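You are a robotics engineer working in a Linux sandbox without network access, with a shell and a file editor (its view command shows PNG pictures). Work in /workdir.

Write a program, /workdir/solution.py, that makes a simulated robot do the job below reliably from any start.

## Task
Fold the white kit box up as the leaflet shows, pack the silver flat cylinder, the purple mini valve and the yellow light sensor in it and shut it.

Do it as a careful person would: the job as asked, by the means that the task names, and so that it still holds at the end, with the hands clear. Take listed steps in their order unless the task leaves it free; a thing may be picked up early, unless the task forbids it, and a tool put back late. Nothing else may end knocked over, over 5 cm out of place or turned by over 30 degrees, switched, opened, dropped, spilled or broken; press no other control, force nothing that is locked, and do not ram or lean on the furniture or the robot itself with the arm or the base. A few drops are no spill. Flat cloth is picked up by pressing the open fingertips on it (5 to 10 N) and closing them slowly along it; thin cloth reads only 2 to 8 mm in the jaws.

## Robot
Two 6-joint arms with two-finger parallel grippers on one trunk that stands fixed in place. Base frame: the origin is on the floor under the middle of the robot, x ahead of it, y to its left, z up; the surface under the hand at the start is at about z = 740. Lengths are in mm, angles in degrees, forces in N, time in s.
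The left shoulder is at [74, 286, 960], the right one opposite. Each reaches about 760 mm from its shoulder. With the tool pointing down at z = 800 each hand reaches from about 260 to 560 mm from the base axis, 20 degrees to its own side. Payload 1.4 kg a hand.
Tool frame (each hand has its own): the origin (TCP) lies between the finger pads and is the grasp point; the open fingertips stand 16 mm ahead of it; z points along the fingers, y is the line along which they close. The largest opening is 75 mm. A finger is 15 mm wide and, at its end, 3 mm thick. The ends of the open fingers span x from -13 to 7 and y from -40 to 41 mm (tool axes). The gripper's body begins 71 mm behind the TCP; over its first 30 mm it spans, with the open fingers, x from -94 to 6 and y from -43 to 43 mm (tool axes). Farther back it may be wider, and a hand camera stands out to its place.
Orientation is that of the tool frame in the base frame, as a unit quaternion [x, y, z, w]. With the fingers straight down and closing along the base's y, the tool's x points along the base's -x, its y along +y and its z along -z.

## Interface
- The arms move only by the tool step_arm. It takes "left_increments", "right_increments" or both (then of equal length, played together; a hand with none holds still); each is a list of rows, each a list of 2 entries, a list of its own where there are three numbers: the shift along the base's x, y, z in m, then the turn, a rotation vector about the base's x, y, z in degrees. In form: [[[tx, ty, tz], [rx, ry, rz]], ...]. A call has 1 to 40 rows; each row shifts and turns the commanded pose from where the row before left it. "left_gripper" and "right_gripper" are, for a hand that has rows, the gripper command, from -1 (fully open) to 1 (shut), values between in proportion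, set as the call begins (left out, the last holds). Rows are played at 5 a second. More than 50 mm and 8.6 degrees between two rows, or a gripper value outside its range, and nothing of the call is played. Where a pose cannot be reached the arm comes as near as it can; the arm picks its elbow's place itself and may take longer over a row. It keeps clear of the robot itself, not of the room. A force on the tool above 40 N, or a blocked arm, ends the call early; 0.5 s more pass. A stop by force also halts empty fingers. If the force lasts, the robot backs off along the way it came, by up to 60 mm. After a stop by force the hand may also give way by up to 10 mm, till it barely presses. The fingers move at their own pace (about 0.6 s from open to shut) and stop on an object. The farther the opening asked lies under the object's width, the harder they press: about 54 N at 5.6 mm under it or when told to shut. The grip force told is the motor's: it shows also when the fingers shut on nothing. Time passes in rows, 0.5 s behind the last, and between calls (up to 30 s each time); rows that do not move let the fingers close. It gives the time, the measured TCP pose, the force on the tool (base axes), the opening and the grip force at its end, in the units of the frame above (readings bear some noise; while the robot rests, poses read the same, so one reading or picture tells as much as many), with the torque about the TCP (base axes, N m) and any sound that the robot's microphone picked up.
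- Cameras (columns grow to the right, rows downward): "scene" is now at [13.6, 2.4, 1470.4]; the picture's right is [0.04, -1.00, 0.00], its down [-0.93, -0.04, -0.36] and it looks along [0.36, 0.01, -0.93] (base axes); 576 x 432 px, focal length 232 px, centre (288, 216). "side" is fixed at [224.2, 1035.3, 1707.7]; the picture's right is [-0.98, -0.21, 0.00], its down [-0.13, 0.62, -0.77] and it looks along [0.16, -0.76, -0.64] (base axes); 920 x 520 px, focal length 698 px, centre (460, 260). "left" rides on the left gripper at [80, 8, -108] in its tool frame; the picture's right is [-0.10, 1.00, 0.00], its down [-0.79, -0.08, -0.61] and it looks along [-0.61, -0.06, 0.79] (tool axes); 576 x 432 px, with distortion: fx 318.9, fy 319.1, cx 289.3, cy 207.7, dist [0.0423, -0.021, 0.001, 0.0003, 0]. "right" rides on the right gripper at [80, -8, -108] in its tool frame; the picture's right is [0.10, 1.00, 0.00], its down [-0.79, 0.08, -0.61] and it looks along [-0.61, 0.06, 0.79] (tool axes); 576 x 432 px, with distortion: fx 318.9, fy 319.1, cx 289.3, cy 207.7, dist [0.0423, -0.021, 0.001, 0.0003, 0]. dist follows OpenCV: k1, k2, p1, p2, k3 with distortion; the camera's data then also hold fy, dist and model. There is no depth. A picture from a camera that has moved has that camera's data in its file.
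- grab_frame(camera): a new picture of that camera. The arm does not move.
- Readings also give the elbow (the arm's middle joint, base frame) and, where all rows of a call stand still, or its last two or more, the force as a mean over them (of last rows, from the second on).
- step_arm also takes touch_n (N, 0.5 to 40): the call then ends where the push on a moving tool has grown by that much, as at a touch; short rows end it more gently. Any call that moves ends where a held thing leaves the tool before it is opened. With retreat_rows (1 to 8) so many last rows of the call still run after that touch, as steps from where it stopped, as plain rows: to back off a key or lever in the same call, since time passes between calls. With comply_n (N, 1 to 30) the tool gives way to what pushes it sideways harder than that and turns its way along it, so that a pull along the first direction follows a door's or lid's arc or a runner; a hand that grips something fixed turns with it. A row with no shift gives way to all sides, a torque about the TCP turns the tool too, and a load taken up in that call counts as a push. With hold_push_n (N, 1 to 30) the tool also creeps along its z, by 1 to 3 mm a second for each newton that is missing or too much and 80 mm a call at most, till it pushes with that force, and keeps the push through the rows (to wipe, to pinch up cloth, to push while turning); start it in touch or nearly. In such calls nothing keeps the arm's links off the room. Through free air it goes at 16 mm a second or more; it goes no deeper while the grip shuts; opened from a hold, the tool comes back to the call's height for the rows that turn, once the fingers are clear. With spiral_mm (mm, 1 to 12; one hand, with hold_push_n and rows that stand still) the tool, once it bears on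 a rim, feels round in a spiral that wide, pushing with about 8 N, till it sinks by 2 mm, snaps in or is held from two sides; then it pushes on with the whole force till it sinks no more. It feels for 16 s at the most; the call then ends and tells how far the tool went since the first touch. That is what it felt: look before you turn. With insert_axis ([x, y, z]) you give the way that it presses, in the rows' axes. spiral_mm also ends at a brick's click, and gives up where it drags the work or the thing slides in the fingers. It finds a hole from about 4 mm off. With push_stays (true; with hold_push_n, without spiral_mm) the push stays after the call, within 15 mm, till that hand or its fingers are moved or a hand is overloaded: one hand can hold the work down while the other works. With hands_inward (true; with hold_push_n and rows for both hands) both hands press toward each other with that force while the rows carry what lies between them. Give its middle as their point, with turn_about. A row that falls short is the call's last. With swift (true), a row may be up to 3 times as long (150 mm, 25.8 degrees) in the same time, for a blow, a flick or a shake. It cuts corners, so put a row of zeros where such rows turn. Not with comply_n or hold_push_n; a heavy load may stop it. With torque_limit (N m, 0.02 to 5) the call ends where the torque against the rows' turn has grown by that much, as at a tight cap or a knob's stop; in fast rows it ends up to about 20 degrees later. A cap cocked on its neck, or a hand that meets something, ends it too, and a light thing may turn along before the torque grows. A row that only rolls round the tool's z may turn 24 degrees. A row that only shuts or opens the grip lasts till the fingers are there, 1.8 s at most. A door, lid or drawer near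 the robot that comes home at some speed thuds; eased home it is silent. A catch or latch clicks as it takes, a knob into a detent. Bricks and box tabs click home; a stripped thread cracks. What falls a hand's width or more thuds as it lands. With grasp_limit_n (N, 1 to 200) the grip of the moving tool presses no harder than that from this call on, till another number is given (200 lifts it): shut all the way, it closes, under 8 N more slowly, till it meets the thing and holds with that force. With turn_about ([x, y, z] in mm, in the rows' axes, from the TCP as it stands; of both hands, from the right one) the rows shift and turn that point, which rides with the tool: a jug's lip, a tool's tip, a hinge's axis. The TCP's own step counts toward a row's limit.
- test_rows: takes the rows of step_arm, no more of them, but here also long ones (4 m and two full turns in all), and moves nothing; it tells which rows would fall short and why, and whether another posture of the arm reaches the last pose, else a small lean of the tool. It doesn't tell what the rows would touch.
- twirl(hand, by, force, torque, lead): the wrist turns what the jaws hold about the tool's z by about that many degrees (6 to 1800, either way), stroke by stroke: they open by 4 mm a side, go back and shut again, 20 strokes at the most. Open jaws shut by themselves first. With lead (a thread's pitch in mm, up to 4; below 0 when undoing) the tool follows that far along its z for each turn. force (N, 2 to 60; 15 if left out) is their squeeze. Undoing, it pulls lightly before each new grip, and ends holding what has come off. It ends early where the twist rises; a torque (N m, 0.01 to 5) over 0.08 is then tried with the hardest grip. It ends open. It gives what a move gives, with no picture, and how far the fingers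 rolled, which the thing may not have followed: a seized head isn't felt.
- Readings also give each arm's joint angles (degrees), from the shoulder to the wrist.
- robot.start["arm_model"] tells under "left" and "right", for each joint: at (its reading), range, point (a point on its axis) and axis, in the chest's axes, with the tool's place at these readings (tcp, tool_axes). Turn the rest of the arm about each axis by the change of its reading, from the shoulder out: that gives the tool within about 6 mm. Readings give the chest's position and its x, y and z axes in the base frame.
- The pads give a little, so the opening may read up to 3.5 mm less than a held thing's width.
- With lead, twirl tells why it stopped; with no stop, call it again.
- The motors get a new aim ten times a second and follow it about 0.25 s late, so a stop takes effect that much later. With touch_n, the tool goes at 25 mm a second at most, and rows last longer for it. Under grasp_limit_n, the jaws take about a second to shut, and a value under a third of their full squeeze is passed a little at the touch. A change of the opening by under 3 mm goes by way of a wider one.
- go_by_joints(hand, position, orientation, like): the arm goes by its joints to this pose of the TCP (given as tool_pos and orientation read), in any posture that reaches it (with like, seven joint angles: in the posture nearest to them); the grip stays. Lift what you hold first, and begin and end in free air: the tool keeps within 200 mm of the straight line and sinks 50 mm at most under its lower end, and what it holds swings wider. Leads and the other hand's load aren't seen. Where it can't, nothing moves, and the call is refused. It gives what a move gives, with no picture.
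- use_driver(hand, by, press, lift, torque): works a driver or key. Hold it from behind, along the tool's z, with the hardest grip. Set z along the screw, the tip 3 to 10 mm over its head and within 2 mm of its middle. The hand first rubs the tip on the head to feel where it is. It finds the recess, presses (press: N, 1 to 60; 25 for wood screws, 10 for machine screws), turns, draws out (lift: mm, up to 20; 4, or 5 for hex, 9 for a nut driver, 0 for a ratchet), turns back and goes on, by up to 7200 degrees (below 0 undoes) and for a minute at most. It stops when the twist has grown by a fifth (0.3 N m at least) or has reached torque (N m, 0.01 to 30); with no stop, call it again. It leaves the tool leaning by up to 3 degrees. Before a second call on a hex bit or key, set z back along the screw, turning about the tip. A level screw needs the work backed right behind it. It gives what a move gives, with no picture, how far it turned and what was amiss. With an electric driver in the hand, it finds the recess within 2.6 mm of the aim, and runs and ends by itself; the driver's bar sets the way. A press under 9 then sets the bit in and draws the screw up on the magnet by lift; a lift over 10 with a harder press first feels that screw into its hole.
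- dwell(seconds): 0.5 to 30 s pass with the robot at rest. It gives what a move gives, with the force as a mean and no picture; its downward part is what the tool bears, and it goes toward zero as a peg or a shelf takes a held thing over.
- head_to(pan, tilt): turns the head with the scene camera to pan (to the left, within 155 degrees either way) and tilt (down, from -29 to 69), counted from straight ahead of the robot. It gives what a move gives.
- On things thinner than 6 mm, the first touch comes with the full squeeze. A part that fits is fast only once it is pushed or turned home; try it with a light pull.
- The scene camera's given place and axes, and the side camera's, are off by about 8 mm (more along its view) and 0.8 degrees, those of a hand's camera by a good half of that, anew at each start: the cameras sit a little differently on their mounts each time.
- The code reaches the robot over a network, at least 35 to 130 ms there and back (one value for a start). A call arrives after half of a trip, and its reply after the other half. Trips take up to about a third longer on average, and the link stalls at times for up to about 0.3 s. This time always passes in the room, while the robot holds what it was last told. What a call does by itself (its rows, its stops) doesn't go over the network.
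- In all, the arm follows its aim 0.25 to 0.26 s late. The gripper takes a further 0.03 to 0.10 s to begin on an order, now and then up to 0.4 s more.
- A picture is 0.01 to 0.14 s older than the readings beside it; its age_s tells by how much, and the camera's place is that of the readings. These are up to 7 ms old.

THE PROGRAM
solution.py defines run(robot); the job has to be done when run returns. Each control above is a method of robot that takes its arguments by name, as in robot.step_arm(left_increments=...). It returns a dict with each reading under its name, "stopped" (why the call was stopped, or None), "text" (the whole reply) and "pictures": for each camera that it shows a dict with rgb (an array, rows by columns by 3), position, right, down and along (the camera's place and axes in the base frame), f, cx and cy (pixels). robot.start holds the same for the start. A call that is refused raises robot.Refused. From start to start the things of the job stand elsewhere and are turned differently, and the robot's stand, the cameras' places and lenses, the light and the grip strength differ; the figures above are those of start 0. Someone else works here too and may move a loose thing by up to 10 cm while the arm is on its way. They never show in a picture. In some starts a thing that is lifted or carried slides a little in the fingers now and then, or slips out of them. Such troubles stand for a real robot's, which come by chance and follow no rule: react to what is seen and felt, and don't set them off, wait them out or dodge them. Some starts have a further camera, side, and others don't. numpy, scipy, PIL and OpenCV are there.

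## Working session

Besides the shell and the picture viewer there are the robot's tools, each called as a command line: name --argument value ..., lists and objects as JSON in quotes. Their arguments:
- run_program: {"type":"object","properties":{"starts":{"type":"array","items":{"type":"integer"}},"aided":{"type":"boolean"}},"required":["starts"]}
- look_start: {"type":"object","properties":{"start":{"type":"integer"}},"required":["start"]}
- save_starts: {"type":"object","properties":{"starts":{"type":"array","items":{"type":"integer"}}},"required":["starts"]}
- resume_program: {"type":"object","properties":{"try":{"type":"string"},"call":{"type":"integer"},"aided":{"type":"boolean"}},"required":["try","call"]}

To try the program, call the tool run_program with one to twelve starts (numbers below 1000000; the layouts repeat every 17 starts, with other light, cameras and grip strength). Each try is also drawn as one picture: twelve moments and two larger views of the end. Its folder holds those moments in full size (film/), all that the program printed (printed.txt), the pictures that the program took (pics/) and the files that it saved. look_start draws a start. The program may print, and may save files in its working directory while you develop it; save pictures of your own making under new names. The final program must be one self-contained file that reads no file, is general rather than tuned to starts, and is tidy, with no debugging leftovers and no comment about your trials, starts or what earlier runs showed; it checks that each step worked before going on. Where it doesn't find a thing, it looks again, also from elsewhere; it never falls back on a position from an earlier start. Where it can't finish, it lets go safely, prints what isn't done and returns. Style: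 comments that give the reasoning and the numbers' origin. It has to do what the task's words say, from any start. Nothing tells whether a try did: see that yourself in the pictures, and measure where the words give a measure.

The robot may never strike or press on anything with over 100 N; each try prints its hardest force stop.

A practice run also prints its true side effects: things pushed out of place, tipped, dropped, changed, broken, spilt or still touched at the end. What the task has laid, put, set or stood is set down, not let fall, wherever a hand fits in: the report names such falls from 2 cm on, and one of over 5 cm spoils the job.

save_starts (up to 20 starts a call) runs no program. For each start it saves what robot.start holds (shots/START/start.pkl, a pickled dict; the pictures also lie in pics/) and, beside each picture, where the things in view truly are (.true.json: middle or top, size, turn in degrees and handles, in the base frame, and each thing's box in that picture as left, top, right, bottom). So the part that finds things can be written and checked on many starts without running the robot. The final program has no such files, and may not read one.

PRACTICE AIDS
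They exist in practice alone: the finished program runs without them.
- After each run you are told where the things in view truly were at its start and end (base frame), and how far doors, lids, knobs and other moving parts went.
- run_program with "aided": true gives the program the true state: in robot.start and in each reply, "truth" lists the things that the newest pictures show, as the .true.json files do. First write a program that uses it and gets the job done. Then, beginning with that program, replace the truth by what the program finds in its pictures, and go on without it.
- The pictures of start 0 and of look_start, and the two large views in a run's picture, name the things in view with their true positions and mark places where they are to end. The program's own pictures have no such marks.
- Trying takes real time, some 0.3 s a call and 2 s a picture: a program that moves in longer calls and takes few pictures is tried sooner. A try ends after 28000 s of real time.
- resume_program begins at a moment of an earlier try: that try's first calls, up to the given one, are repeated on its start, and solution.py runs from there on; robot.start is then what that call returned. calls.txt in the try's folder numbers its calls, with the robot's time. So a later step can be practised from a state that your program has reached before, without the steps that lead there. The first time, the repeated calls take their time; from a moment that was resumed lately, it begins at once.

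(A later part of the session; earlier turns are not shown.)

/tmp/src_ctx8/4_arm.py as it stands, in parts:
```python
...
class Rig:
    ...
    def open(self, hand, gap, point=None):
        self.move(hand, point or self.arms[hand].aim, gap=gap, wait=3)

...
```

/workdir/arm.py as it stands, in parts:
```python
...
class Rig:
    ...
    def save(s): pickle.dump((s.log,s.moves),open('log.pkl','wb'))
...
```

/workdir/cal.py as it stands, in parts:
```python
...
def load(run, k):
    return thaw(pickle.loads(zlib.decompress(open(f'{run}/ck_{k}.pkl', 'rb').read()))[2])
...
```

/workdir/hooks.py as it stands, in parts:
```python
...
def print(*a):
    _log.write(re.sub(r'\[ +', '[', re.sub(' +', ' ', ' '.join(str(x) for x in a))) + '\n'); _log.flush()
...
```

```bash
cd /workdir && awk -v a=14 -v b=16 '/^STEP/{on=($2>=a && $2<=b)} on' runs/072_start117/log.txt | cut -c1-210 | head -150
```

```text
STEP 14 loosen_front call 304
 305 loosen_front/pin_for_front:1765 l[-60 80 99] e[-1 2 -1] F[0 0 2] g36 ft 4 16 
 306 loosen_front/pin_for_front:1765 r[-33 -105 101] e[-1 2 1] F[0 -1 1] g0 ft 3 4 box=(367,-64,0,2)
 307 loosen_front/pin_for_front:1765 r[-3 -189 130] e[-3 1 0] F[1 -1 2] g0 ft 3 7 
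 308 loosen_front/pin_for_front:1765 l[-5 62 87] e[-5 0 -3] F[0 0 2] g0 ft 6 6 
 309 loosen_front/pin_for_front:1765 l[-4 63 11] e[-4 1 -3] F[0 0 2] g0 ft 4 6 
 310 loosen_front/pin_for_front:1765 l[-1 61 13] e[-1 -1 -1] F[0 1 3] g0 ft 3 6 
 311 loosen_front/pin_for_front:1765 l[-1 61 13] e[-1 -1 -1] F[0 1 5] g0 ft 3 6 
 312 loosen_front/pin_for_front:1765 l[-1 61 13] e[-1 -1 -1] F[0 1 5] g0 ft 3 6 
 313 loosen_front/pin_for_front:1765 l[1 62 4] e[1 0 1] F[0 1 -22] g0 ft 27 6 box=(367,-64,0,1)
 314 loosen_front/travel:1775 r[-14 -196 90] e[-4 -1 0] F[1 0 0] g20 ft 26 3 
 315 LOOK right d [-1.5 -1.6 -0.3] err [-1.1 0.4 -0.5] front=0(0) 226/277 
 316 loosen_front:1778 r[-15 -194 21] e[-5 1 -1] F[1 0 1] g20 ft 26 3 
 319 loosen_front:1779 r[-14 -194 21] e[-4 1 -1] F[1 -1 1] g20 ft 27 6 
 320 loosen_front:1779 r[-11 -194 20] e[-1 1 -2] F[1 -1 2] g20 ft 27 5 
 321 loosen_front:1779 r[-8 -195 21] e[2 0 -1] F[0 -1 2] g20 ft 26 6 
 322 loosen_front:1780 r[-6 -195 1] e[4 -1 -1] F[0 -1 -2] g20 ft 26 4 
 325 loosen_front:1781 r[-10 -181 2] e[0 3 0] F[0 5 1] g20 ft 26 7 box=(367,-64,-1,1)
 328 loosen_front:1783 r[-10 -177 24] e[0 2 5] F[0 8 0] g20 ft 26 10 inner=6 top=7 front=7
 331 loosen_front:1784 r[-16 -137 77] e[-6 14 3] F[0 0 0] g20 ft 26 6 box=(368,-64,-1,1) inner=-1 top=-1
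 334 loosen_front:1785 r[-11 -167 43] e[-1 6 3] F[0 -1 0] g20 ft 26 6 
 337 loosen_front:1786 r[-11 -195 92] e[-1 0 2] F[0 1 -1] g20 ft 27 4 
 340 LOOK right d [0.4 1.3 0.1] err [-1.6 1.7 0.6] front=7(8) 191/236 
DONE 14 loosen_front
STEP 15 raise_front call 340
 341 raise_front/travel:1804 r[-15 -195 43] e[-5 3 1] F[0 -1 1] g20 ft 26 3 
 342 raise_front:1805 r[-16 -183 1] e[-6 0 2] F[0 1 -2] g20 ft 26 5 
 343 raise_front:1806 r[-14 -73 93] e[-4 1 0] F[0 2 -2] g20 ft 26 9 inner=6 top=8 front=90
 344 raise_front:1809 r[-13 -38 55] e[-3 1 0] F[0 0 -7] g20 ft 26 7 inner=13 top=74 front_ear+=94
 346 raise_front:1812 r[-14 -139 73] e[-4 0 2] F[0 0 -3] g20 ft 26 2 inner=1 top=40 front=44 front_ear+=92
 347 raise_front/rise:1814 r[-11 -138 119] e[-1 1 4] F[0 0 1] g20 ft 26 3 
 348 raise_front/look_at_front:1815 r[-13 -165 132] e[-3 0 2] F[0 0 0] g55 ft 26 6 
 349 LOOK right d [0.6 0.2 -0.3] err [-1. 2. 0.3] front=43(44) inner=0(1) top=41(40) 198/249 
DONE 15 raise_front
STEP 16 roll_front call 349
 350 roll_front/look_at_front:1844 r[-13 -166 132] e[-3 -1 2] F[0 0 1] g55 ft 27 6 
 351 LOOK right d [-0.1 -0.4 -0.1] err [-1.2 1.6 0.2] front=43(44) inner=0(1) top=41(40) 199/249 
 352 roll_front/travel:1859 r[-13 -141 110] e[-3 -1 -1] F[0 0 0] g55 ft 26 3 
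 353 roll_front:1860 r[-14 -138 76] e[-4 0 0] F[0 0 -1] g55 ft 27 3 
 354 roll_front:1861 r[-12 -49 76] e[-2 -2 -1] F[1 1 -2] g55 ft 25 7 inner=3 top=57 front=87
 355 roll_front:1863 r[-13 -39 47] e[-3 0 -2] F[0 -1 -4] g55 ft 26 8 top=90 inner=9 side+=89
 356 roll_front:1869 r[-14 -92 37] e[-4 2 -1] F[0 0 -6] g53 ft 26 8 top=97 inner=14 side-=90
 357 roll_front:1869 r[-13 -83 32] e[-3 2 -1] F[0 -1 -6] g44 ft 26 10 inner=20 front=89
 358 roll_front:1869 r[-14 -84 25] e[-4 1 5] F[0 0 -13] g32 ft 3 1 inner=42 NOTE ['stopped in row 4 (left hand): the held thing left the tool; the commanded pose is now the measured one']
 359 roll_front/giving_way:1868 l[-1 61 2] e[-1 -1 -1] F[0 0 -23] g0 ft 28 1 front_ear+=90
 360 roll_front:1869 r[-13 -83 24] e[-3 2 14] F[0 -1 -17] g30 ft 5 2 inner=44 NOTE ['stopped in row 4 (left hand): the held thing left the tool; the commanded pose is now the measured one']
 361 roll_front/giving_way:1868 l[0 63 2] e[0 1 -1] F[0 0 -23] g0 ft 31 1 
 362 roll_front:1875 r[-13 -80 23] e[-3 5 13] F[-1 -1 -15] g15 ft 30 12 top=80 inner=86
 363 roll_front:1877 r[-13 -80 23] e[-3 5 13] F[0 -1 -13] g15 ft 31 12 
 364 roll_front:1878 r[-11 -79 16] e[-1 7 4] F[1 -2 1] g21 ft 32 6 inner=79 top=84
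 365 roll_front:1888 r[-10 -74 25] e[0 6 1] F[0 -1 -1] g21 ft 31 0 box=(368,-65,-1,1) top=81 inner=75 front_ear-=89
 366 roll_front:1891 r[-11 -74 25] e[-1 6 1] F[1 -2 -3] g18 ft 5 1 top=84 inner=78 NOTE ['stopped in row 2 (left hand): the held thing left the tool; the commanded pose is now the measured one']
 367 roll_front/giving_way:1887 l[-1 61 2] e[-1 -1 -1] F[0 0 -23] g0 ft 30 2 inner=72
 368 roll_front:1888 r[-10 -74 26] e[0 6 2] F[0 -1 -3] g20 ft 30 7 
 369 roll_front:1891 r[-10 -74 25] e[0 6 1] F[0 -2 -1] g20 ft 30 7 
 370 roll_front:1891 r[-10 -74 25] e[0 6 1] F[1 -3 1] g20 ft 30 7 top=86
 371 roll_front:1891 r[-11 -74 25] e[-1 6 1] F[1 -3 0] g20 ft 30 7 
 372 roll_front:1893 r[-11 -76 25] e[-1 4 1] F[1 -2 -1] g16 ft 30 7 inner=80
 373 roll_front:1894 r[-10 -76 25] e[0 4 1] F[1 -3 -2] g13 ft 29 4 top=74 inner=95 front_ear-=91
 374 roll_front:1888 r[-9 -76 25] e[1 4 1] F[0 -3 0] g21 ft 30 6 top=76 inner=85
 375 roll_front:1891 r[-9 -76 25] e[1 4 1] F[1 -3 -1] g21 ft 30 8 
 376 roll_front:1891 r[-9 -76 25] e[1 4 1] F[1 -3 1] g21 ft 30 5 
 377 roll_front:1891 r[-10 -76 24] e[0 4 0] F[1 -3 2] g21 ft 31 6 
 378 roll_front:1893 r[-9 -77 24] e[1 3 0] F[1 -3 2] g14 ft 31 6 inner=92
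 379 roll_front:1894 r[-9 -79 25] e[1 1 1] F[1 -3 1] g9 ft 30 8 top=69 inner=111 side-=88
 380 roll_front:1888 r[-9 -80 25] e[1 0 1] F[1 -2 0] g20 ft 30 7 top=71 inner=97
 381 roll_front:1893 r[-9 -78 24] e[1 2 0] F[1 -3 0] g12 ft 30 6 box=(369,-65,-1,1) inner=100
 382 roll_front:1894 r[-9 -79 25] e[1 1 1] F[0 -2 0] g9 ft 30 4 inner=110
 383 roll_front:1902 r[-9 -81 25] e[1 -1 1] F[0 -2 0] g24 ft 29 8 inner=95
 384 roll_front/rise:1903 r[-7 -91 99] e[3 -11 -1] F[0 0 1] g24 ft 29 4 box=(369,-65,0,1) inner=62 top=54 front=52 front_ear-=88 front_ear+=88 side+=86
FAILED 16 roll_front
STEP 16 roll_front call 384
 385 roll_front/look_at_front:1844 r[-5 -91 115] e[4 -11 0] F[0 0 0] g24 ft 30 3 
 387 roll_front/look_at_front:1844 r[-10 -166 129] e[0 -1 -1] F[0 0 0] g54 ft 30 7 
 388 LOOK right d [0.7 -4.1 0.2] err [-1.5 -1.5 -0.6] front=59(52) inner=57(62) top=54(54) 125/130 
 389 roll_front/travel:1859 r[-12 -73 102] e[-2 -4 -2] F[-1 1 -4] g54 ft 30 3 
 390 roll_front:1860 r[-13 -71 65] e[-3 -3 -3] F[0 0 -1] g54 ft 29 3 box=(369,-66,-1,1)
 391 roll_front:1861 r[-14 -55 43] e[-4 -16 -6] F[0 2 -1] g55 ft 30 8 
 392 roll_front:1863 r[-14 -53 36] e[-4 -14 -13] F[0 0 0] g54 ft 30 7 front=54
 393 roll_front:1869 r[-15 -107 31] e[-5 -13 -7] F[0 2 -1] g53 ft 30 4 front=56
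 394 roll_front:1869 r[-16 -105 30] e[-6 -20 -3] F[0 4 -4] g46 ft 30 12 inner=79 top=37 front=59
 395 roll_front:1869 r[-15 -101 28] e[-5 -16 8] F[0 1 -15] g46 ft 29 19 inner=87 top=33 front=56 front_ear-=86 front_ear+=86 side+=88
 396 roll_front:1869 r[-15 -101 28] e[-5 -16 18] F[-1 1 -21] g46 ft 30 20 
 397 roll_front:1875 r[-15 -92 26] e[-5 -7 16] F[0 1 -8] g45 ft 30 11 front=52
 398 roll_front:1877 r[-15 -93 26] e[-5 -8 16] F[0 1 -7] g45 ft 30 10 
 399 roll_front:1878 r[-15 -93 26] e[-5 -7 14] F[0 1 -6] g45 ft 30 9 
 400 roll_front:1888 r[-14 -87 26] e[-4 -7 2] F[1 1 5] g46 ft 31 3 
 401 roll_front:1891 r[-15 -87 25] e[-5 -7 1] F[1 2 1] g45 ft 29 9 
 402 roll_front:1891 r[-15 -88 25] e[-5 -8 1] F[1 3 0] g45 ft 30 10 
 403 roll_front:1891 r[-15 -88 26] e[-5 -8 2] F[2 3 -2] g45 ft 31 12 
 404 roll_front:1893 r[-15 -87 26] e[-5 -7 2] F[2 3 -4] g46 ft 29 8 inner=82 top=39 front_ear-=88 front_ear+=88
 405 roll_front:1894 r[-16 -87 26] e[-6 -7 2] F[2 3 -3] g46 ft 30 10 inner=85 top=37
 406 roll_front:1888 r[-16 -88 26] e[-6 -8 2] F[2 3 -2] g46 ft 30 10 
 407 roll_front:1891 r[-15 -88 26] e[-5 -8 2] F[2 4 -3] g46 ft 30 6 front_ear-=86 front_ear+=86
 408 roll_front:1891 r[-15 -88 26] e[-5 -8 2] F[2 4 -3] g46 ft 30 11 
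 409 roll_front:1891 r[-15 -87 26] e[-5 -7 2] F[2 5 -5] g46 ft 29 15 
 410 roll_front:1893 r[-15 -87 26] e[-5 -7 2] F[2 5 -6] g46 ft 30 15 inner=80 top=41
 411 roll_front:1894 r[-15 -88 26] e[-5 -8 2] F[2 5 -5] g46 ft 29 13 box=(369,-65,0,1) inner=84 top=37
 412 roll_front:1888 r[-15 -88 26] e[-5 -8 2] F[2 5 -5] g46 ft 30 13 
 413 roll_front:1891 r[-15 -88 26] e[-5 -8 2] F[1 6 -13] g46 ft 30 13 
 414 roll_front:1891 r[-15 -88 26] e[-5 -8 2] F[1 6 -14] g46 ft 29 13 
 415 roll_front:1891 r[-15 -87 26] e[-5 -7 2] F[1 7 -15] g46 ft 30 14 
 416 roll_front:1893 r[-15 -87 26] e[-5 -7 2] F[1 7 -15] g46 ft 31 14 top=39 side+=90 side-=90
 417 roll_front:1894 r[-15 -88 26] e[-5 -8 2] F[1 7 -15] g46 ft 31 14 
 418 roll_front:1888 r[-15 -88 26] e[-5 -8 2] F[1 7 -15] g46 ft 30 13 
 419 roll_front:1891 r[-15 -88 26] e[-5 -8 2] F[2 8 -16] g46 ft 29 16 
 420 roll_front:1891 r[-15 -87 25] e[-5 -7 1] F[3 8 -12] g46 ft 30 16 
 421 roll_front:1891 r[-15 -87 25] e[-5 -7 1] F[3 9 -12] g46 ft 30 16 
 422 roll_front:1893 r[-15 -87 25] e[-5 -7 1] F[3 9 -12] g46 ft 31 17 inner=79 top=43 front_ear-=88 front_ear+=88
 423 roll_front:1894 r[-15 -87 25] e[-5 -7 1] F[3 9 -12] g46 ft 30 16 inner=84 top=39
 424 roll_front:1902 r[-15 -87 25] e[-5 -7 1] F[3 9 -12] g46 ft 30 16 
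 425 roll_front/rise:1903 r[-15 -61 89] e[-5 19 -11] F[0 0 8] g46 ft 35 10 box=(370,-61,0,28,'tilt',19) top=10 front=55 back=19 side+=86 side-=87
FAILED 16 roll_front
STEP 16 roll_front call 425
 426 roll_front/look_at_front:1844 r[-14 -56 103] e[-5 24 -12] F[0 -1 8] g46 ft 36 10 box=(370,-58,0,35,'tilt',24) front=48 back=25
 427 roll_front/look_at_front:1844 r[-27 -62 104] e[-17 103 -26] F[29 -11 110] g54 ft 3 3 box=(370,-66,0,1) back=4 inner=62 top=28 front=52 NOTE ['stopped in row 2 (right hand): the force on the tool passed its
Beginning the step anew: stopped in row 2 (right hand): the force on the tool passed its limit at 40 N (the readings are from after the stop); the commanded pose is now the measured one.
 428 let_go:2244 r[-17 -59 112] e[-2 4 -1] F[1 -1 4] g70 ft 3 4 
 429 let_go:2246 r[-16 -64 159] e[-2 3 -10] F[1 -1 5] g70 ft 4 2 
 430 let_go/park:2247 l[-9 70 118] e[-10 7 -12] F[0 1 5] g0 ft 4 3 
 432 let_go/park:2247 l[-264 639 230] e[1 0 0] F[0 0 1] g75 ft 3 2 
 434 let_go/park:2247 r[-255 -508 227] e[-2 4 -3] F[0 -1 3] g74 ft 3 4 
STEP 16 roll_front call 435
 436 roll_front/pin_for_front:1843 r[-1 -194 126] e[-1 -4 -4] F[0 1 0] g74 ft 3 3 
 437 roll_front/pin_for_front:1843 l[-1 67 87] e[-1 5 -3] F[0 -1 -1] g0 ft 3 2 
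 438 roll_front/pin_for_front:1843 l[0 66 13] e[0 4 -1] F[0 -1 -1] g0 ft 3 2 
 439 roll_front/pin_for_front:1843 l[1 65 13] e[1 3 -1] F[0 -1 -2] g0 ft 7 3 
 440 roll_front/pin_for_front:1843 l[3 63 14] e[3 1 0] F[0 -2 -2] g0 ft 7 3 
 441 roll_front/pin_for_front:1843 l[2 63 15] e[2 1 1] F[0 -1 -1] g0 ft 5 2 
 442 roll_front/pin_for_front:1843 l[-1 65 3] e[-1 3 0] F[0 0 -23] g0 ft 28 2 
 443 roll_front/look_at_front:1844 r[-11 -165 129] e[-1 0 -1] F[0 0 0] g54 ft 27 7 
 444 LOOK right d [-0.1 -3.5 0.7] err [-2.4 0.7 -0.4] front=56(52) inner=21(62) top=54(28) 98/127 
 445 roll_front/travel:1859 r[-10 -96 119] e[0 -1 -3] F[0 0 0] g54 ft 27 7 
 446 roll_front:1860 r[-11 -96 83] e[-1 -2 -2] F[0 1 -2] g54 ft 28 3 
 447 roll_front:1861 r[-12 -58 48] e[-2 -19 -5] F[0 3 -3] g55 ft 28 9 top=50 front=42
 448 roll_front:1863 r[-12 -58 40] e[-2 -19 -10] F[0 2 -2] g55 ft 27 8 
 449 roll_front:1869 r[-13 -117 39] e[-3 -23 1] F[-1 4 -6] g54 ft 27 9 inner=65 top=56 front=36 front_ear+=84
 450 roll_front:1869 r[-13 -120 35] e[-3 -35 2] F[-1 6 -5] g44 ft 27 12 top=59 front=30 front_ear+=81
 451 roll_front:1869 r[-15 -130 17] e[-5 -45 -3] F[-2 7 -10] g33 ft 6 3 box=(370,-66,-1,1) inner=72 front=2 top=50 NOTE ['stopped in row 4 (left hand): the held thing left the tool; the commanded pose is now th
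 452 roll_front/giving_way:1868 l[-2 70 1] e[-3 4 -2] F[0 -1 -23] g0 ft 32 3 front=4
 453 roll_front:1869 r[-15 -119 14] e[-5 -34 4] F[-1 5 -9] g30 ft 33 8 inner=82 front=0 top=74 front_ear+=84
 454 roll_front:1875 r[-14 -133 35] e[-4 -48 25] F[-1 8 -14] g2 ft 33 12 inner=70 top=33
 455 roll_front:1877 r[-14 -102 29] e[-4 -17 19] F[0 3 -6] g14 ft 33 7 inner=83 front=7 top=62
 456 roll_front:1878 r[-14 -93 28] e[-4 -7 16] F[0 1 -7] g21 ft 33 2 inner=88 front=15 top=65 front_ear+=89
 457 roll_front:1888 r[-11 -82 33] e[-1 -2 9] F[0 0 -4] g21 ft 33 3 inner=86 front=20 top=63 front_ear-=91 front_ear+=91
 458 roll_front:1891 r[-11 -81 31] e[-1 -1 7] F[0 0 -6] g21 ft 32 4 inner=88
 459 roll_front:1891 r[-12 -80 27] e[-2 0 3] F[0 0 -8] g21 ft 32 5 inner=92 top=67 front_ear-=94 front_ear+=94
 460 roll_front:1891 r[-11 -80 25] e[-1 0 1] F[0 0 -9] g21 ft 31 5 top=69
 461 roll_front:1893 r[-11 -81 23] e[-1 -1 -1] F[0 1 -6] g0 ft 32 6 inner=94 front=22 top=71
 462 roll_front:1902 r[-11 -74 23] e[-1 6 -1] F[0 -1 -7] g24 ft 32 4 front=12 top=69 front_ear+=92
```

```bash
cd /workdir && ./ends 070; ./ends 069 | head -30; ls runs/072_start110/pics | tail -90 | grep png | tr '\n' ' '; grep -h "flap=" runs/072_start1{12,22,39}/log.txt runs/072_start{77,99}/log.txt | grep -v LOOK | grep "tuck\|snap\|feel\|parts" | cut -c1-220
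```

```text
070_start87: 2  | back  back=90  lid=93   flap=87 
070_start88: 2 3  | back  back=88   lid=95  flap=85  
070_start89: 2 3  | back  back=87   lid=94   flap=85 
070_start90: 2 3  | back  back=88   lid=95  flap=85  
070_start91: 2 3 6 19 22  | back  back=88   lid=95  flap=85  
070_start92: 2 3 6  | back  back=88   lid=95  flap=85  
070_start93: 2 3  | back  back=88   lid=95  flap=85  
070_start94: 2 2 6  | back  back=88   lid=94  flap=85  
070_start95:  | back  back=90   lid=92   flap=88 
070_start96: 2 3  | back  back=90   lid=92   flap=88 
    1 calibrate the blank has moved.
    16 roll_front stopped in row 2 (left hand): the held thing left the tool; the commanded pose is now the 
070_start97: 2 2 6  | back  back=88   lid=95   flap=85 
070_start98: 2 2 6 14  | back  back=87   lid=94  flap=85  
069_start77: 2 2  | back  back=90   lid=92   flap=88 
069_start79: 2 3 9  | back  back=88   lid=95  flap=85  
    22 pack['purple a finger has landed on the purple mini valve.
069_start83: 2 2 3 14  | back  back=88   lid=94  flap=85  
    14 loosen_front stopped in row 4 (left hand): the force on the tool passed its limit at 40 N (the readings
    23 pack['yellow a pose is beyond the reach of the left arm.
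512_right.png 530_right.png 534_scene.png 535_scene.png 547_side.png 548_scene.png 549_left.png 551_side.png 552_scene.png 553_left.png 555_side.png 556_scene.png 557_left.png 560_side.png 561_scene.png 562_left.png 567_side.png 568_scene.png 569_left.png 573_side.png 574_scene.png 575_left.png 577_side.png 578_scene.png 579_left.png 581_side.png 582_scene.png 583_left.png 585_side.png 586_scene.png 587_left.png 589_side.png 590_scene.png 591_left.png 593_side.png 594_scene.png 595_left.png 597_side.png 598_scene.png 599_left.png 601_side.png 602_scene.png 603_left.png 611_scene.png 622_scene.png  507 shut/tuck_flap:2161 r[-2 -55 82] e[-2 6 -2] F[0 8 -1] g60 ft 20 15 other [-2 87 7] room 53 valve=(449,-92,-73,12) back=87 flap=115 lid=72
 536 shut/tuck_flap:2161 r[-2 -55 82] e[-2 5 -2] F[0 8 -2] g60 ft 22 15 other [1 88 9] room 58 back=87 flap=114 lid=72
 549 shut/tuck_flap:2161 r[0 -58 83] e[0 4 -1] F[0 8 -4] g60 ft 22 14 other [1 87 9] room 58 cylinder=(410,-95,108,12) valve=(456,-107,-72,12) sensor=(367,-121,107,12) back=87 flap=112 lid=73
 565 shut/tuck_flap:2161 r[-2 -56 83] e[-2 4 -1] F[0 8 -1] g61 ft 22 15 other [2 90 9] room 61 sensor=(401,-88,106,12) flap=114
 537 shut/tuck_flap:2161 r[1 -55 82] e[1 4 -2] F[0 8 -3] g60 ft 21 13 other [4 90 8] room 60 box=(410,-103,16,1) cylinder=(453,-77,-75,12) flap=115 lid=70
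```

View /workdir/runs/072_start110/film.png

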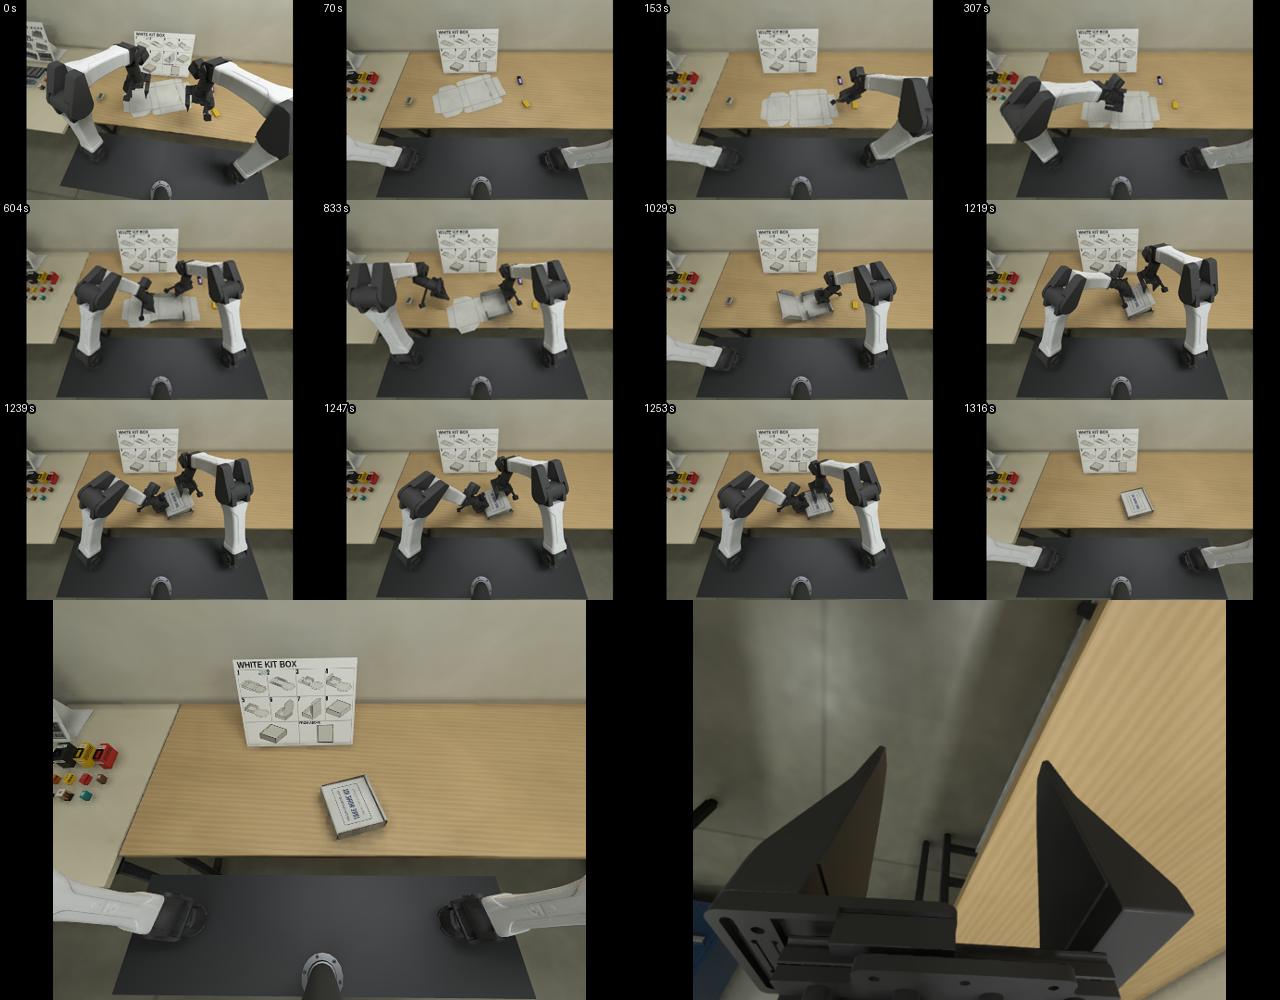

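```bash
cd /workdir && for s in 103 105 116 133; do echo == $s; awk -v a=25 -v b=25 '/^STEP/{on=($2>=a && $2<=b)} on' runs/072_start$s/log.txt | grep "flap=" | sed 's/shut\///' | cut -c1-200; done; python3 - <<'E'
import pickle
for s in (110,111,103):
    P=pickle.load(open(f'runs/072_start{s}/log.pkl','rb'))
    for p in P[-3:]: print(s,p['n'],p['cam'],p['truth'])
E
cat runs/072_start110/pics/622_scene.json | head -c 600
python3 -c "
from PIL import Image
d='runs/072_start110/pics/'
n=[573,577,581,585,589,593,597,601]
o=Image.new('RGB',(1600,800))
for i,k in enumerate(n): o.paste(Image.open(d+f'{k}_side.png').resize((920,520)).crop((300,100,500,300)).resize((400,400),Image.LANCZOS),(400*(i%4),400*(i//4)))
o.save('v/a.png'); Image.open(d+'601_side.png').save('v/b.png')"
```

```text
== 103
 530 LOOK scene d [4.1 -0.8 1.2] err [-0.7 1.5 0.1] back=21(None) flap=55(None) lid=16(None) 396/568 
 571 tuck_flap:2161 r[-1 -84 89] e[-1 1 0] F[0 1 -2] g60 ft 19 4 other [0 88 8] room 57 cylinder=(415,-95,-74,12) flap=57 lid=71
 575 tuck_flap:2161 r[0 -61 81] e[0 0 -3] F[0 9 0] g61 ft 19 15 other [0 88 8] room 57 box=(419,-102,17,1) cylinder=(415,-95,-73,12) valve=(461,-102,-73,12) sensor=(373,-126,-74,12) back=86 flap=105 l
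 583 tuck_flap:2161 r[1 -67 54] e[0 2 -4] F[0 2 -1] g61 ft 20 11 other [0 88 8] room 57 sensor=(372,-125,-74,12) flap=95
 587 tuck_flap:2161 r[-1 -13 59] e[-2 -5 -4] F[0 -1 -2] g75 ft 19 9 other [-1 87 8] room 57 box=(422,-113,17,1) cylinder=(418,-106,-74,12) valve=(465,-113,-74,12) sensor=(376,-137,-74,12) flap=90 lid=
 595 tuck_flap:2161 r[-1 -15 48] e[-2 -8 -3] F[0 1 -5] g75 ft 19 8 other [-1 87 8] room 57 back=88 lid=95 flap=85 side+=90 side-=90
== 105
 483 LOOK scene d [-0.5 -0.6 -0.2] err [-0.3 -4.5 -0.8] back=21(None) flap=54(None) lid=19(None) 305/520 
 530 tuck_flap:2161 r[-3 -59 81] e[-3 1 -3] F[0 8 -1] g61 ft 24 14 other [1 88 9] room 56 back=86 flap=108 lid=76
 534 tuck_flap:2161 r[-2 -64 58] e[-2 -1 -1] F[0 10 -2] g61 ft 24 8 other [1 89 9] room 56 cylinder=(405,-90,107,12) valve=(448,-83,-73,12) flap=106 lid=85 back_ear+=89
 538 tuck_flap:2161 r[-2 -65 55] e[0 2 -3] F[0 2 -3] g61 ft 22 6 other [1 88 9] room 56 box=(407,-94,17,1) flap=101
 542 tuck_flap:2161 r[-6 -11 61] e[-4 -5 -3] F[0 -1 -2] g75 ft 23 2 other [0 88 9] room 56 box=(408,-101,17,1) cylinder=(405,-97,107,12) valve=(448,-90,-73,12) sensor=(364,-124,-73,12) flap=91 lid=87
 550 tuck_flap:2161 r[-5 -18 46] e[-3 -13 -5] F[0 2 -6] g75 ft 23 9 other [1 88 9] room 56 cylinder=(405,-97,107,12) back=88 flap=85 lid=95
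== 116
 513 LOOK scene d [1. -1.7 -0.3] err [1.7 -0. 0.6] back=23(None) flap=54(None) lid=22(None) 360/594 
 554 tuck_flap:2161 r[-3 -82 85] e[-3 1 -4] F[0 1 0] g60 ft 22 4 other [3 89 8] room 59 back=87 flap=57 lid=73
 558 tuck_flap:2161 r[0 -58 81] e[0 2 -3] F[0 9 0] g60 ft 23 15 other [3 89 8] room 59 box=(408,-106,17,1) cylinder=(449,-78,-74,12) flap=111
 570 tuck_flap:2161 r[-2 -1 64] e[-1 -1 -3] F[0 -3 1] g75 ft 22 3 other [2 89 8] room 59 flap=94 lid=83 front=89
 574 tuck_flap:2161 r[-3 -3 56] e[-2 -3 -5] F[0 -1 -1] g75 ft 22 8 other [2 89 8] room 59 flap=90 lid=89
 578 tuck_flap:2161 r[-2 -5 46] e[-1 -5 -5] F[0 1 -5] g75 ft 22 9 other [2 89 8] room 59 flap=86 lid=94 side-=90 side+=90
== 133
 519 LOOK scene d [0.9 -0.9 -0.3] err [2.2 1.3 0.5] back=21(None) flap=53(None) lid=23(None) 416/629 
 564 tuck_flap:2161 r[-2 -86 88] e[-2 -2 -1] F[0 1 -3] g60 ft 21 4 other [2 90 9] room 61 flap=56 lid=69
 568 tuck_flap:2161 r[-1 -60 83] e[-1 -1 -1] F[0 9 -2] g61 ft 21 14 other [2 89 9] room 61 cylinder=(456,-103,-80,12) back=87 flap=106 lid=76
 576 tuck_flap:2161 r[-1 -68 54] e[0 0 -4] F[0 3 0] g61 ft 20 6 other [2 90 8] room 61 flap=91 lid=87 back_ear+=89 back_ear-=89
 588 tuck_flap:2161 r[-3 -17 46] e[-2 -9 -5] F[0 1 -6] g75 ft 21 8 other [2 89 8] room 61 lid=95 flap=85 side+=90
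110 486 scene {'box': (409, -99, 16, 1), 'cylinder': (409, -93, 108, 12), 'valve': (451, -91, 107, 12), 'sensor': (366, -118, 107, 12)}
110 562 scene {'box': (410, -99, 17, 1), 'cylinder': (410, -94, 108, 12), 'valve': (452, -91, 108, 12), 'sensor': (368, -119, 107, 12)}
110 573 scene {'box': (410, -99, 17, 1), 'cylinder': (410, -94, 108, 12), 'valve': (452, -91, 108, 12), 'sensor': (368, -119, 107, 12)}
111 528 scene {'box': (411, -102, 17, 1), 'cylinder': (358, -96, 106, 12), 'valve': (451, -92, 106, 12), 'sensor': (407, -96, 107, 12)}
111 605 scene {'box': (412, -102, 17, 1), 'cylinder': (358, -97, 106, 12), 'valve': (452, -92, 107, 12), 'sensor': (407, -97, 107, 12)}
111 616 scene {'box': (412, -102, 17, 1), 'cylinder': (358, -97, 106, 12), 'valve': (452, -92, 107, 12), 'sensor': (407, -97, 107, 12)}
103 530 scene {'box': (419, -103, 17, 1), 'cylinder': (415, -96, -74, 12), 'valve': (461, -103, -74, 12), 'sensor': (372, -126, -74, 12)}
103 606 scene {'box': (422, -113, 17, 1), 'cylinder': (418, -106, -74, 12), 'valve': (465, -113, -74, 12), 'sensor': (376, -137, -74, 12)}
103 616 scene {'box': (422, -113, 17, 1), 'cylinder': (418, -106, -74, 12), 'valve': (465, -113, -74, 12), 'sensor': (376, -137, -74, 12)}
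{"position": [25.9, -0.1, 1480.5], "right": [-0.0015, -1.0, 0.0], "down": [-0.8663, 0.0013, -0.4996], "along": [0.4996, -0.0007, -0.8663], "f": 264.4, "cx": 288.0, "cy": 216.0, "age_s": 0.037}
```

View /workdir/v/b.png

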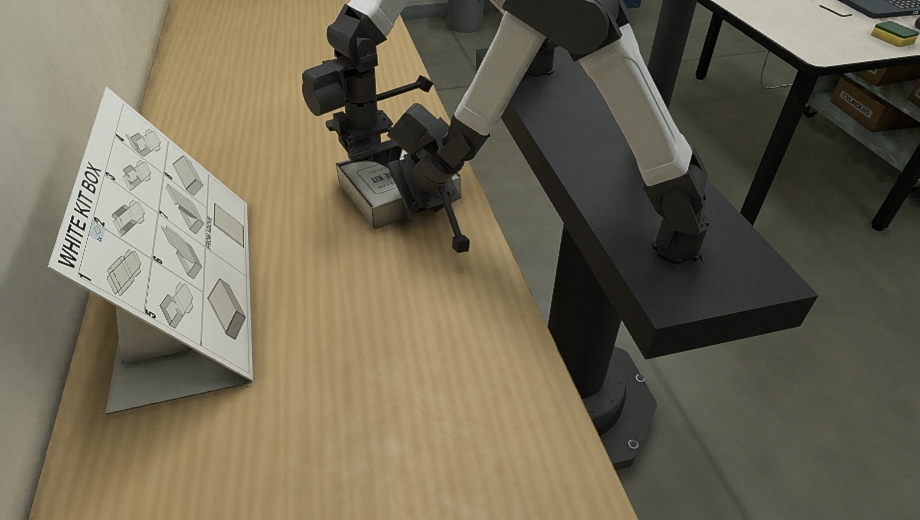

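```bash
cd /workdir && awk -v a=25 -v b=25 '/^STEP/{on=($2>=a && $2<=b)} on' runs/072_start99/log.txt | cut -c1-190 | sed 's/shut\///' | sed -n 18,50p; ls runs/072_start99/pics | grep "side.png" | tr '\n' ' '; ls runs/072_start116/pics runs/072_start133/pics | grep "side.png" | tr '\n' ' '; python3 -c "
from PIL import Image
import glob
f=sorted(glob.glob('runs/072_start99/pics/*_side.png'))[-8:]
o=Image.new('RGB',(1600,800))
for i,k in enumerate(f): o.paste(Image.open(k).crop((310,150,470,310)).resize((400,400),Image.LANCZOS),(400*(i%4),400*(i//4)))
o.save('v/a.png')"
```

```text
 506 tuck_flap:2161 r[1 -100 124] e[1 1 -1] F[0 0 -2] g60 ft 9 3 other [13 11 89] room 59 
 510 tuck_flap:2161 r[-1 -98 100] e[-1 1 -2] F[0 0 -2] g60 ft 7 3 other [12 14 82] room 59 box=(410,-104,16,1) lid=65
 514 tuck_flap:2161 l[-3 120 86] e[-3 0 -4] F[0 1 2] g0 ft 7 4 other [-1 -99 100] room 31 
 518 tuck_flap:2161 l[-1 123 46] e[-1 3 -4] F[1 -2 -2] g50 ft 3 3 other [-1 -98 99] room 31 
 519 tuck_flap:2161 l[1 99 14] e[1 3 -2] F[0 -2 -2] g50 ft 7 3 other [-1 -98 99] room 31 
 523 tuck_flap:2161 l[2 97 16] e[2 1 0] F[0 -2 -3] g50 ft 5 4 other [-1 -98 99] room 31 
 524 tuck_flap:2161 l[2 97 16] e[2 1 0] F[0 -3 -4] g50 ft 6 4 other [0 -98 99] room 31 
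 525 tuck_flap:2161 l[0 88 11] e[0 0 0] F[1 -2 -3] g50 ft 7 2 other [-1 -98 99] room 31 
 529 tuck_flap:2161 l[3 90 8] e[3 2 0] F[0 -4 -17] g49 ft 22 3 other [0 -98 99] room 31 
 533 tuck_flap:2161 r[-1 -83 87] e[-1 0 -2] F[0 1 -2] g60 ft 21 5 other [3 89 8] room 60 back=88 lid=72
 537 tuck_flap:2161 r[1 -55 82] e[1 4 -2] F[0 8 -3] g60 ft 21 13 other [4 90 8] room 60 box=(410,-103,16,1) cylinder=(453,-77,-75,12) flap=115 lid=70
 541 tuck_flap:2161 r[1 -59 62] e[1 4 3] F[0 9 -6] g60 ft 21 10 other [4 90 8] room 60 lid=78
 545 tuck_flap:2161 r[0 -59 64] e[-1 3 6] F[1 2 -7] g61 ft 22 12 other [4 90 8] room 60 
 549 tuck_flap:2161 r[1 0 66] e[0 -2 -1] F[0 -2 -2] g75 ft 21 6 other [4 89 8] room 60 box=(411,-104,16,1) cylinder=(454,-78,-75,12) back=90
 553 tuck_flap:2161 r[-1 -2 57] e[-1 -3 -4] F[0 -1 -3] g75 ft 21 10 other [4 89 8] room 60 lid=86
 557 tuck_flap:2161 r[0 -3 47] e[0 -5 -4] F[0 1 -7] g75 ft 20 9 other [4 90 8] room 60 lid=92
 561 tuck_flap:2161 r[0 1 116] e[-1 -1 -4] F[0 0 1] g75 ft 21 4 other [4 90 8] room 60 
 562 tuck_flap:2161 l[0 88 118] e[0 0 -2] F[0 0 1] g50 ft 5 4 other [0 1 116] room 25 box=(411,-106,16,1) cylinder=(454,-79,-75,12)
 563 parts_show:2162 l[0 91 240] e[0 -1 -3] F[0 1 2] g50 ft 4 4 
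 564 parts_show:2162 l[-104 735 233] e[1 -2 3] F[0 0 -2] g74 ft 6 3 
 565 parts_show:2162 r[-55 -45 244] e[2 0 1] F[-1 0 -4] g75 ft 5 8 
 566 parts_show:2162 r[-419 -371 230] e[1 1 0] F[0 0 0] g75 ft 5 7 
 568 PART purple mini valve None None
 568 PART yellow light sensor None None
 569 feel_lid:2164 r[-7 -46 85] e[-7 -1 -5] F[0 0 2] g0 ft 4 6 
 570 feel_lid:2164 r[1 -45 64] e[1 0 0] F[0 0 -2] g0 ft 5 4 
 571 feel_lid:2164 r[-4 -45 44] e[-4 0 -9] F[0 0 -7] g0 ft 3 9 side-=90
 572 feel_lid:2164 r[-4 -45 44] e[-4 0 2] F[1 0 -16] g0 ft 4 15 side+=90
 573 feel_lid:2164 r[2 -45 242] e[0 -1 -1] F[0 0 -3] g0 ft 3 12 
 574 feel_lid:2164 r[-420 -371 229] e[0 1 -1] F[0 0 2] g75 ft 3 8 
 576 PART purple mini valve None None
 576 PART yellow light sensor None None
DONE 25 shut
000_side.png 326_side.png 330_side.png 333_side.png 336_side.png 339_side.png 342_side.png 345_side.png 556_side.png 560_side.png 564_side.png 569_side.png 575_side.png 579_side.png 583_side.png 587_side.png 591_side.png 595_side.png 599_side.png 603_side.png 607_side.png 000_side.png 338_side.png 344_side.png 347_side.png 350_side.png 353_side.png 356_side.png 359_side.png 577_side.png 581_side.png 585_side.png 590_side.png 595_side.png 600_side.png 604_side.png 608_side.png 612_side.png 616_side.png 620_side.png 624_side.png 628_side.png 000_side.png 355_side.png 361_side.png 364_side.png 367_side.png 370_side.png 373_side.png 377_side.png 587_side.png 591_side.png 595_side.png 600_side.png 605_side.png 611_side.png 615_side.png 619_side.png 623_side.png 627_side.png 631_side.png 635_side.png 639_side.png 
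```

View /workdir/v/a.png

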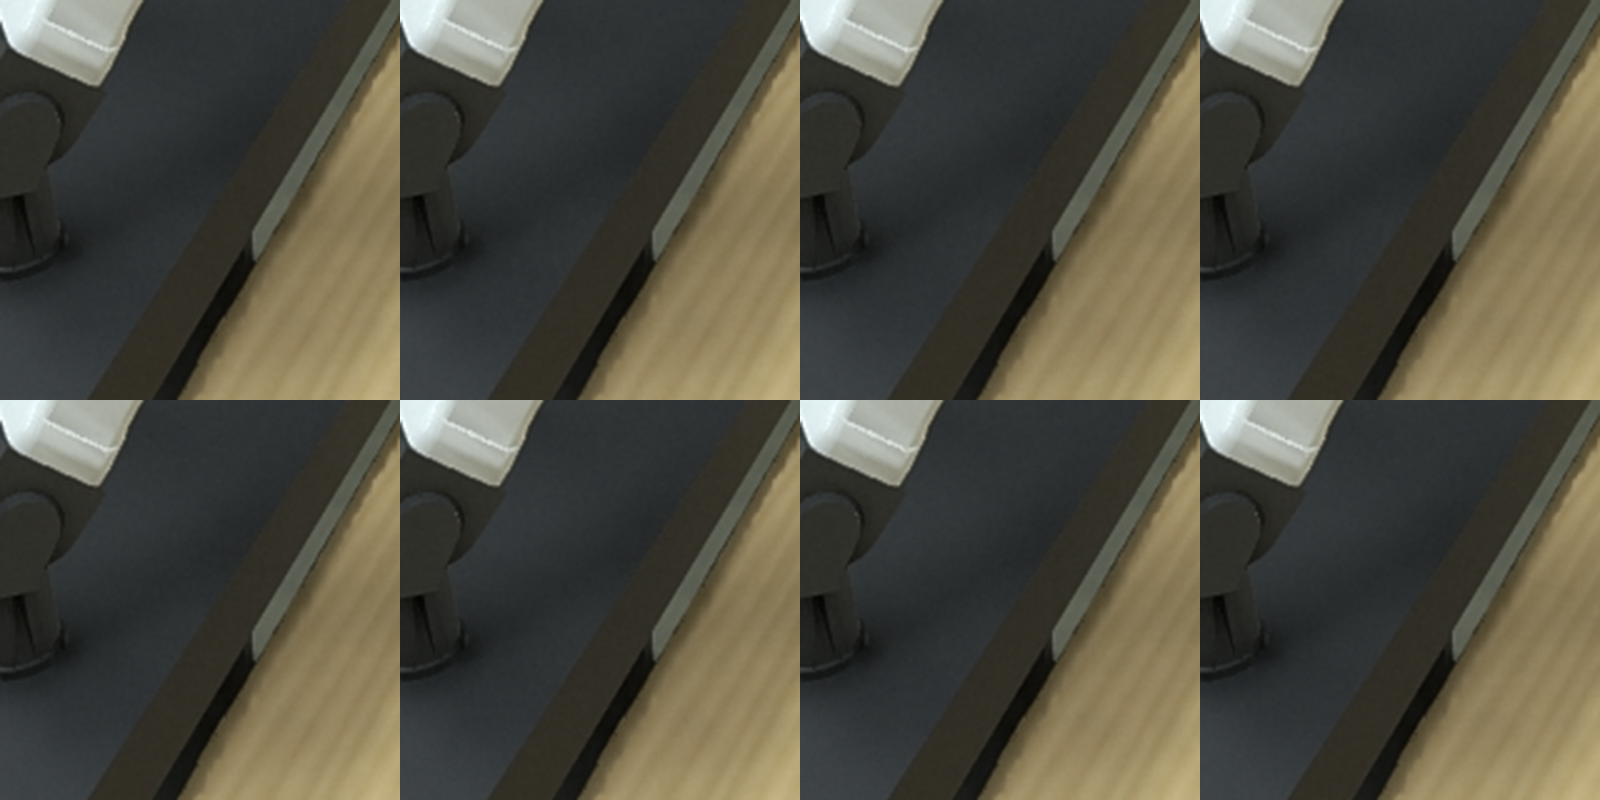

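```bash
cd /workdir && cat > crop.py <<'E'
import json,glob,sys,numpy as np
from PIL import Image
def crops(run,cam,last,P,half,size=266):
    out=[]
    for k in sorted(glob.glob(f'runs/{run}/pics/*_{cam}.png'))[last]:
        j=json.load(open(k[:-3]+'json')); d=np.array(P)-j['position']; z=d@j['along']
        x,y=j['cx']+j['f']*(d@j['right'])/z,j['cy']+j['f']*(d@j['down'])/z
        out.append(Image.open(k).crop((int(x-half),int(y-half),int(x+half),int(y+half))).resize((size,size),Image.LANCZOS))
    return out
E
python3 -c "
from crop import *
rows=[crops('072_start99','side',slice(-6,None),[410,150,790],65),crops('072_start116','side',slice(-6,None),[410,150,790],65),crops('072_start99','scene',slice(-8,-2),[410,150,790],40),crops('072_start116','scene',slice(-8,-2),[410,150,790],40)]
o=Image.new('RGB',(1600,1064))
for r,row in enumerate(rows):
  for i,k in enumerate(row): o.paste(k,(266*i,266*r))
o.save('v/a.png')"; for r in 070_start{87,88,89,90,91,92,93,94,95,97,98} 069_start77; do echo $r $(awk -v a=25 -v b=25 '/^STEP/{on=($2>=a && $2<=b)} on' runs/$r/log.txt | grep -v LOOK | grep -o "^ [0-9]* \|flap=[0-9]*" | tr -d '\n' | grep -o "[0-9]* flap=[0-9]*" | tr '\n' ' '); done
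```

```text
070_start87 472 flap=116 475 flap=96 476 flap=93 477 flap=87
070_start88 505 flap=112 507 flap=110 508 flap=93 509 flap=89 510 flap=85
070_start89 514 flap=114 516 flap=111 517 flap=92 518 flap=90 519 flap=85
070_start90 514 flap=108 515 flap=106 517 flap=91 518 flap=89 519 flap=85
070_start91 559 flap=54 560 flap=104 562 flap=92 563 flap=90 565 flap=85
070_start92 529 flap=56 530 flap=109 531 flap=106 532 flap=104 533 flap=91 535 flap=85
070_start93 503 flap=110 504 flap=108 505 flap=106 506 flap=90 508 flap=85
070_start94 533 flap=109 534 flap=107 536 flap=92 537 flap=90 538 flap=85
070_start95 477 flap=114 480 flap=96 481 flap=94 482 flap=88
070_start97 551 flap=109 552 flap=107 553 flap=105 554 flap=91 556 flap=85
070_start98 560 flap=110 561 flap=108 562 flap=105 563 flap=90 565 flap=85
069_start77 519 flap=116 521 flap=114 522 flap=97 523 flap=95 524 flap=88
```

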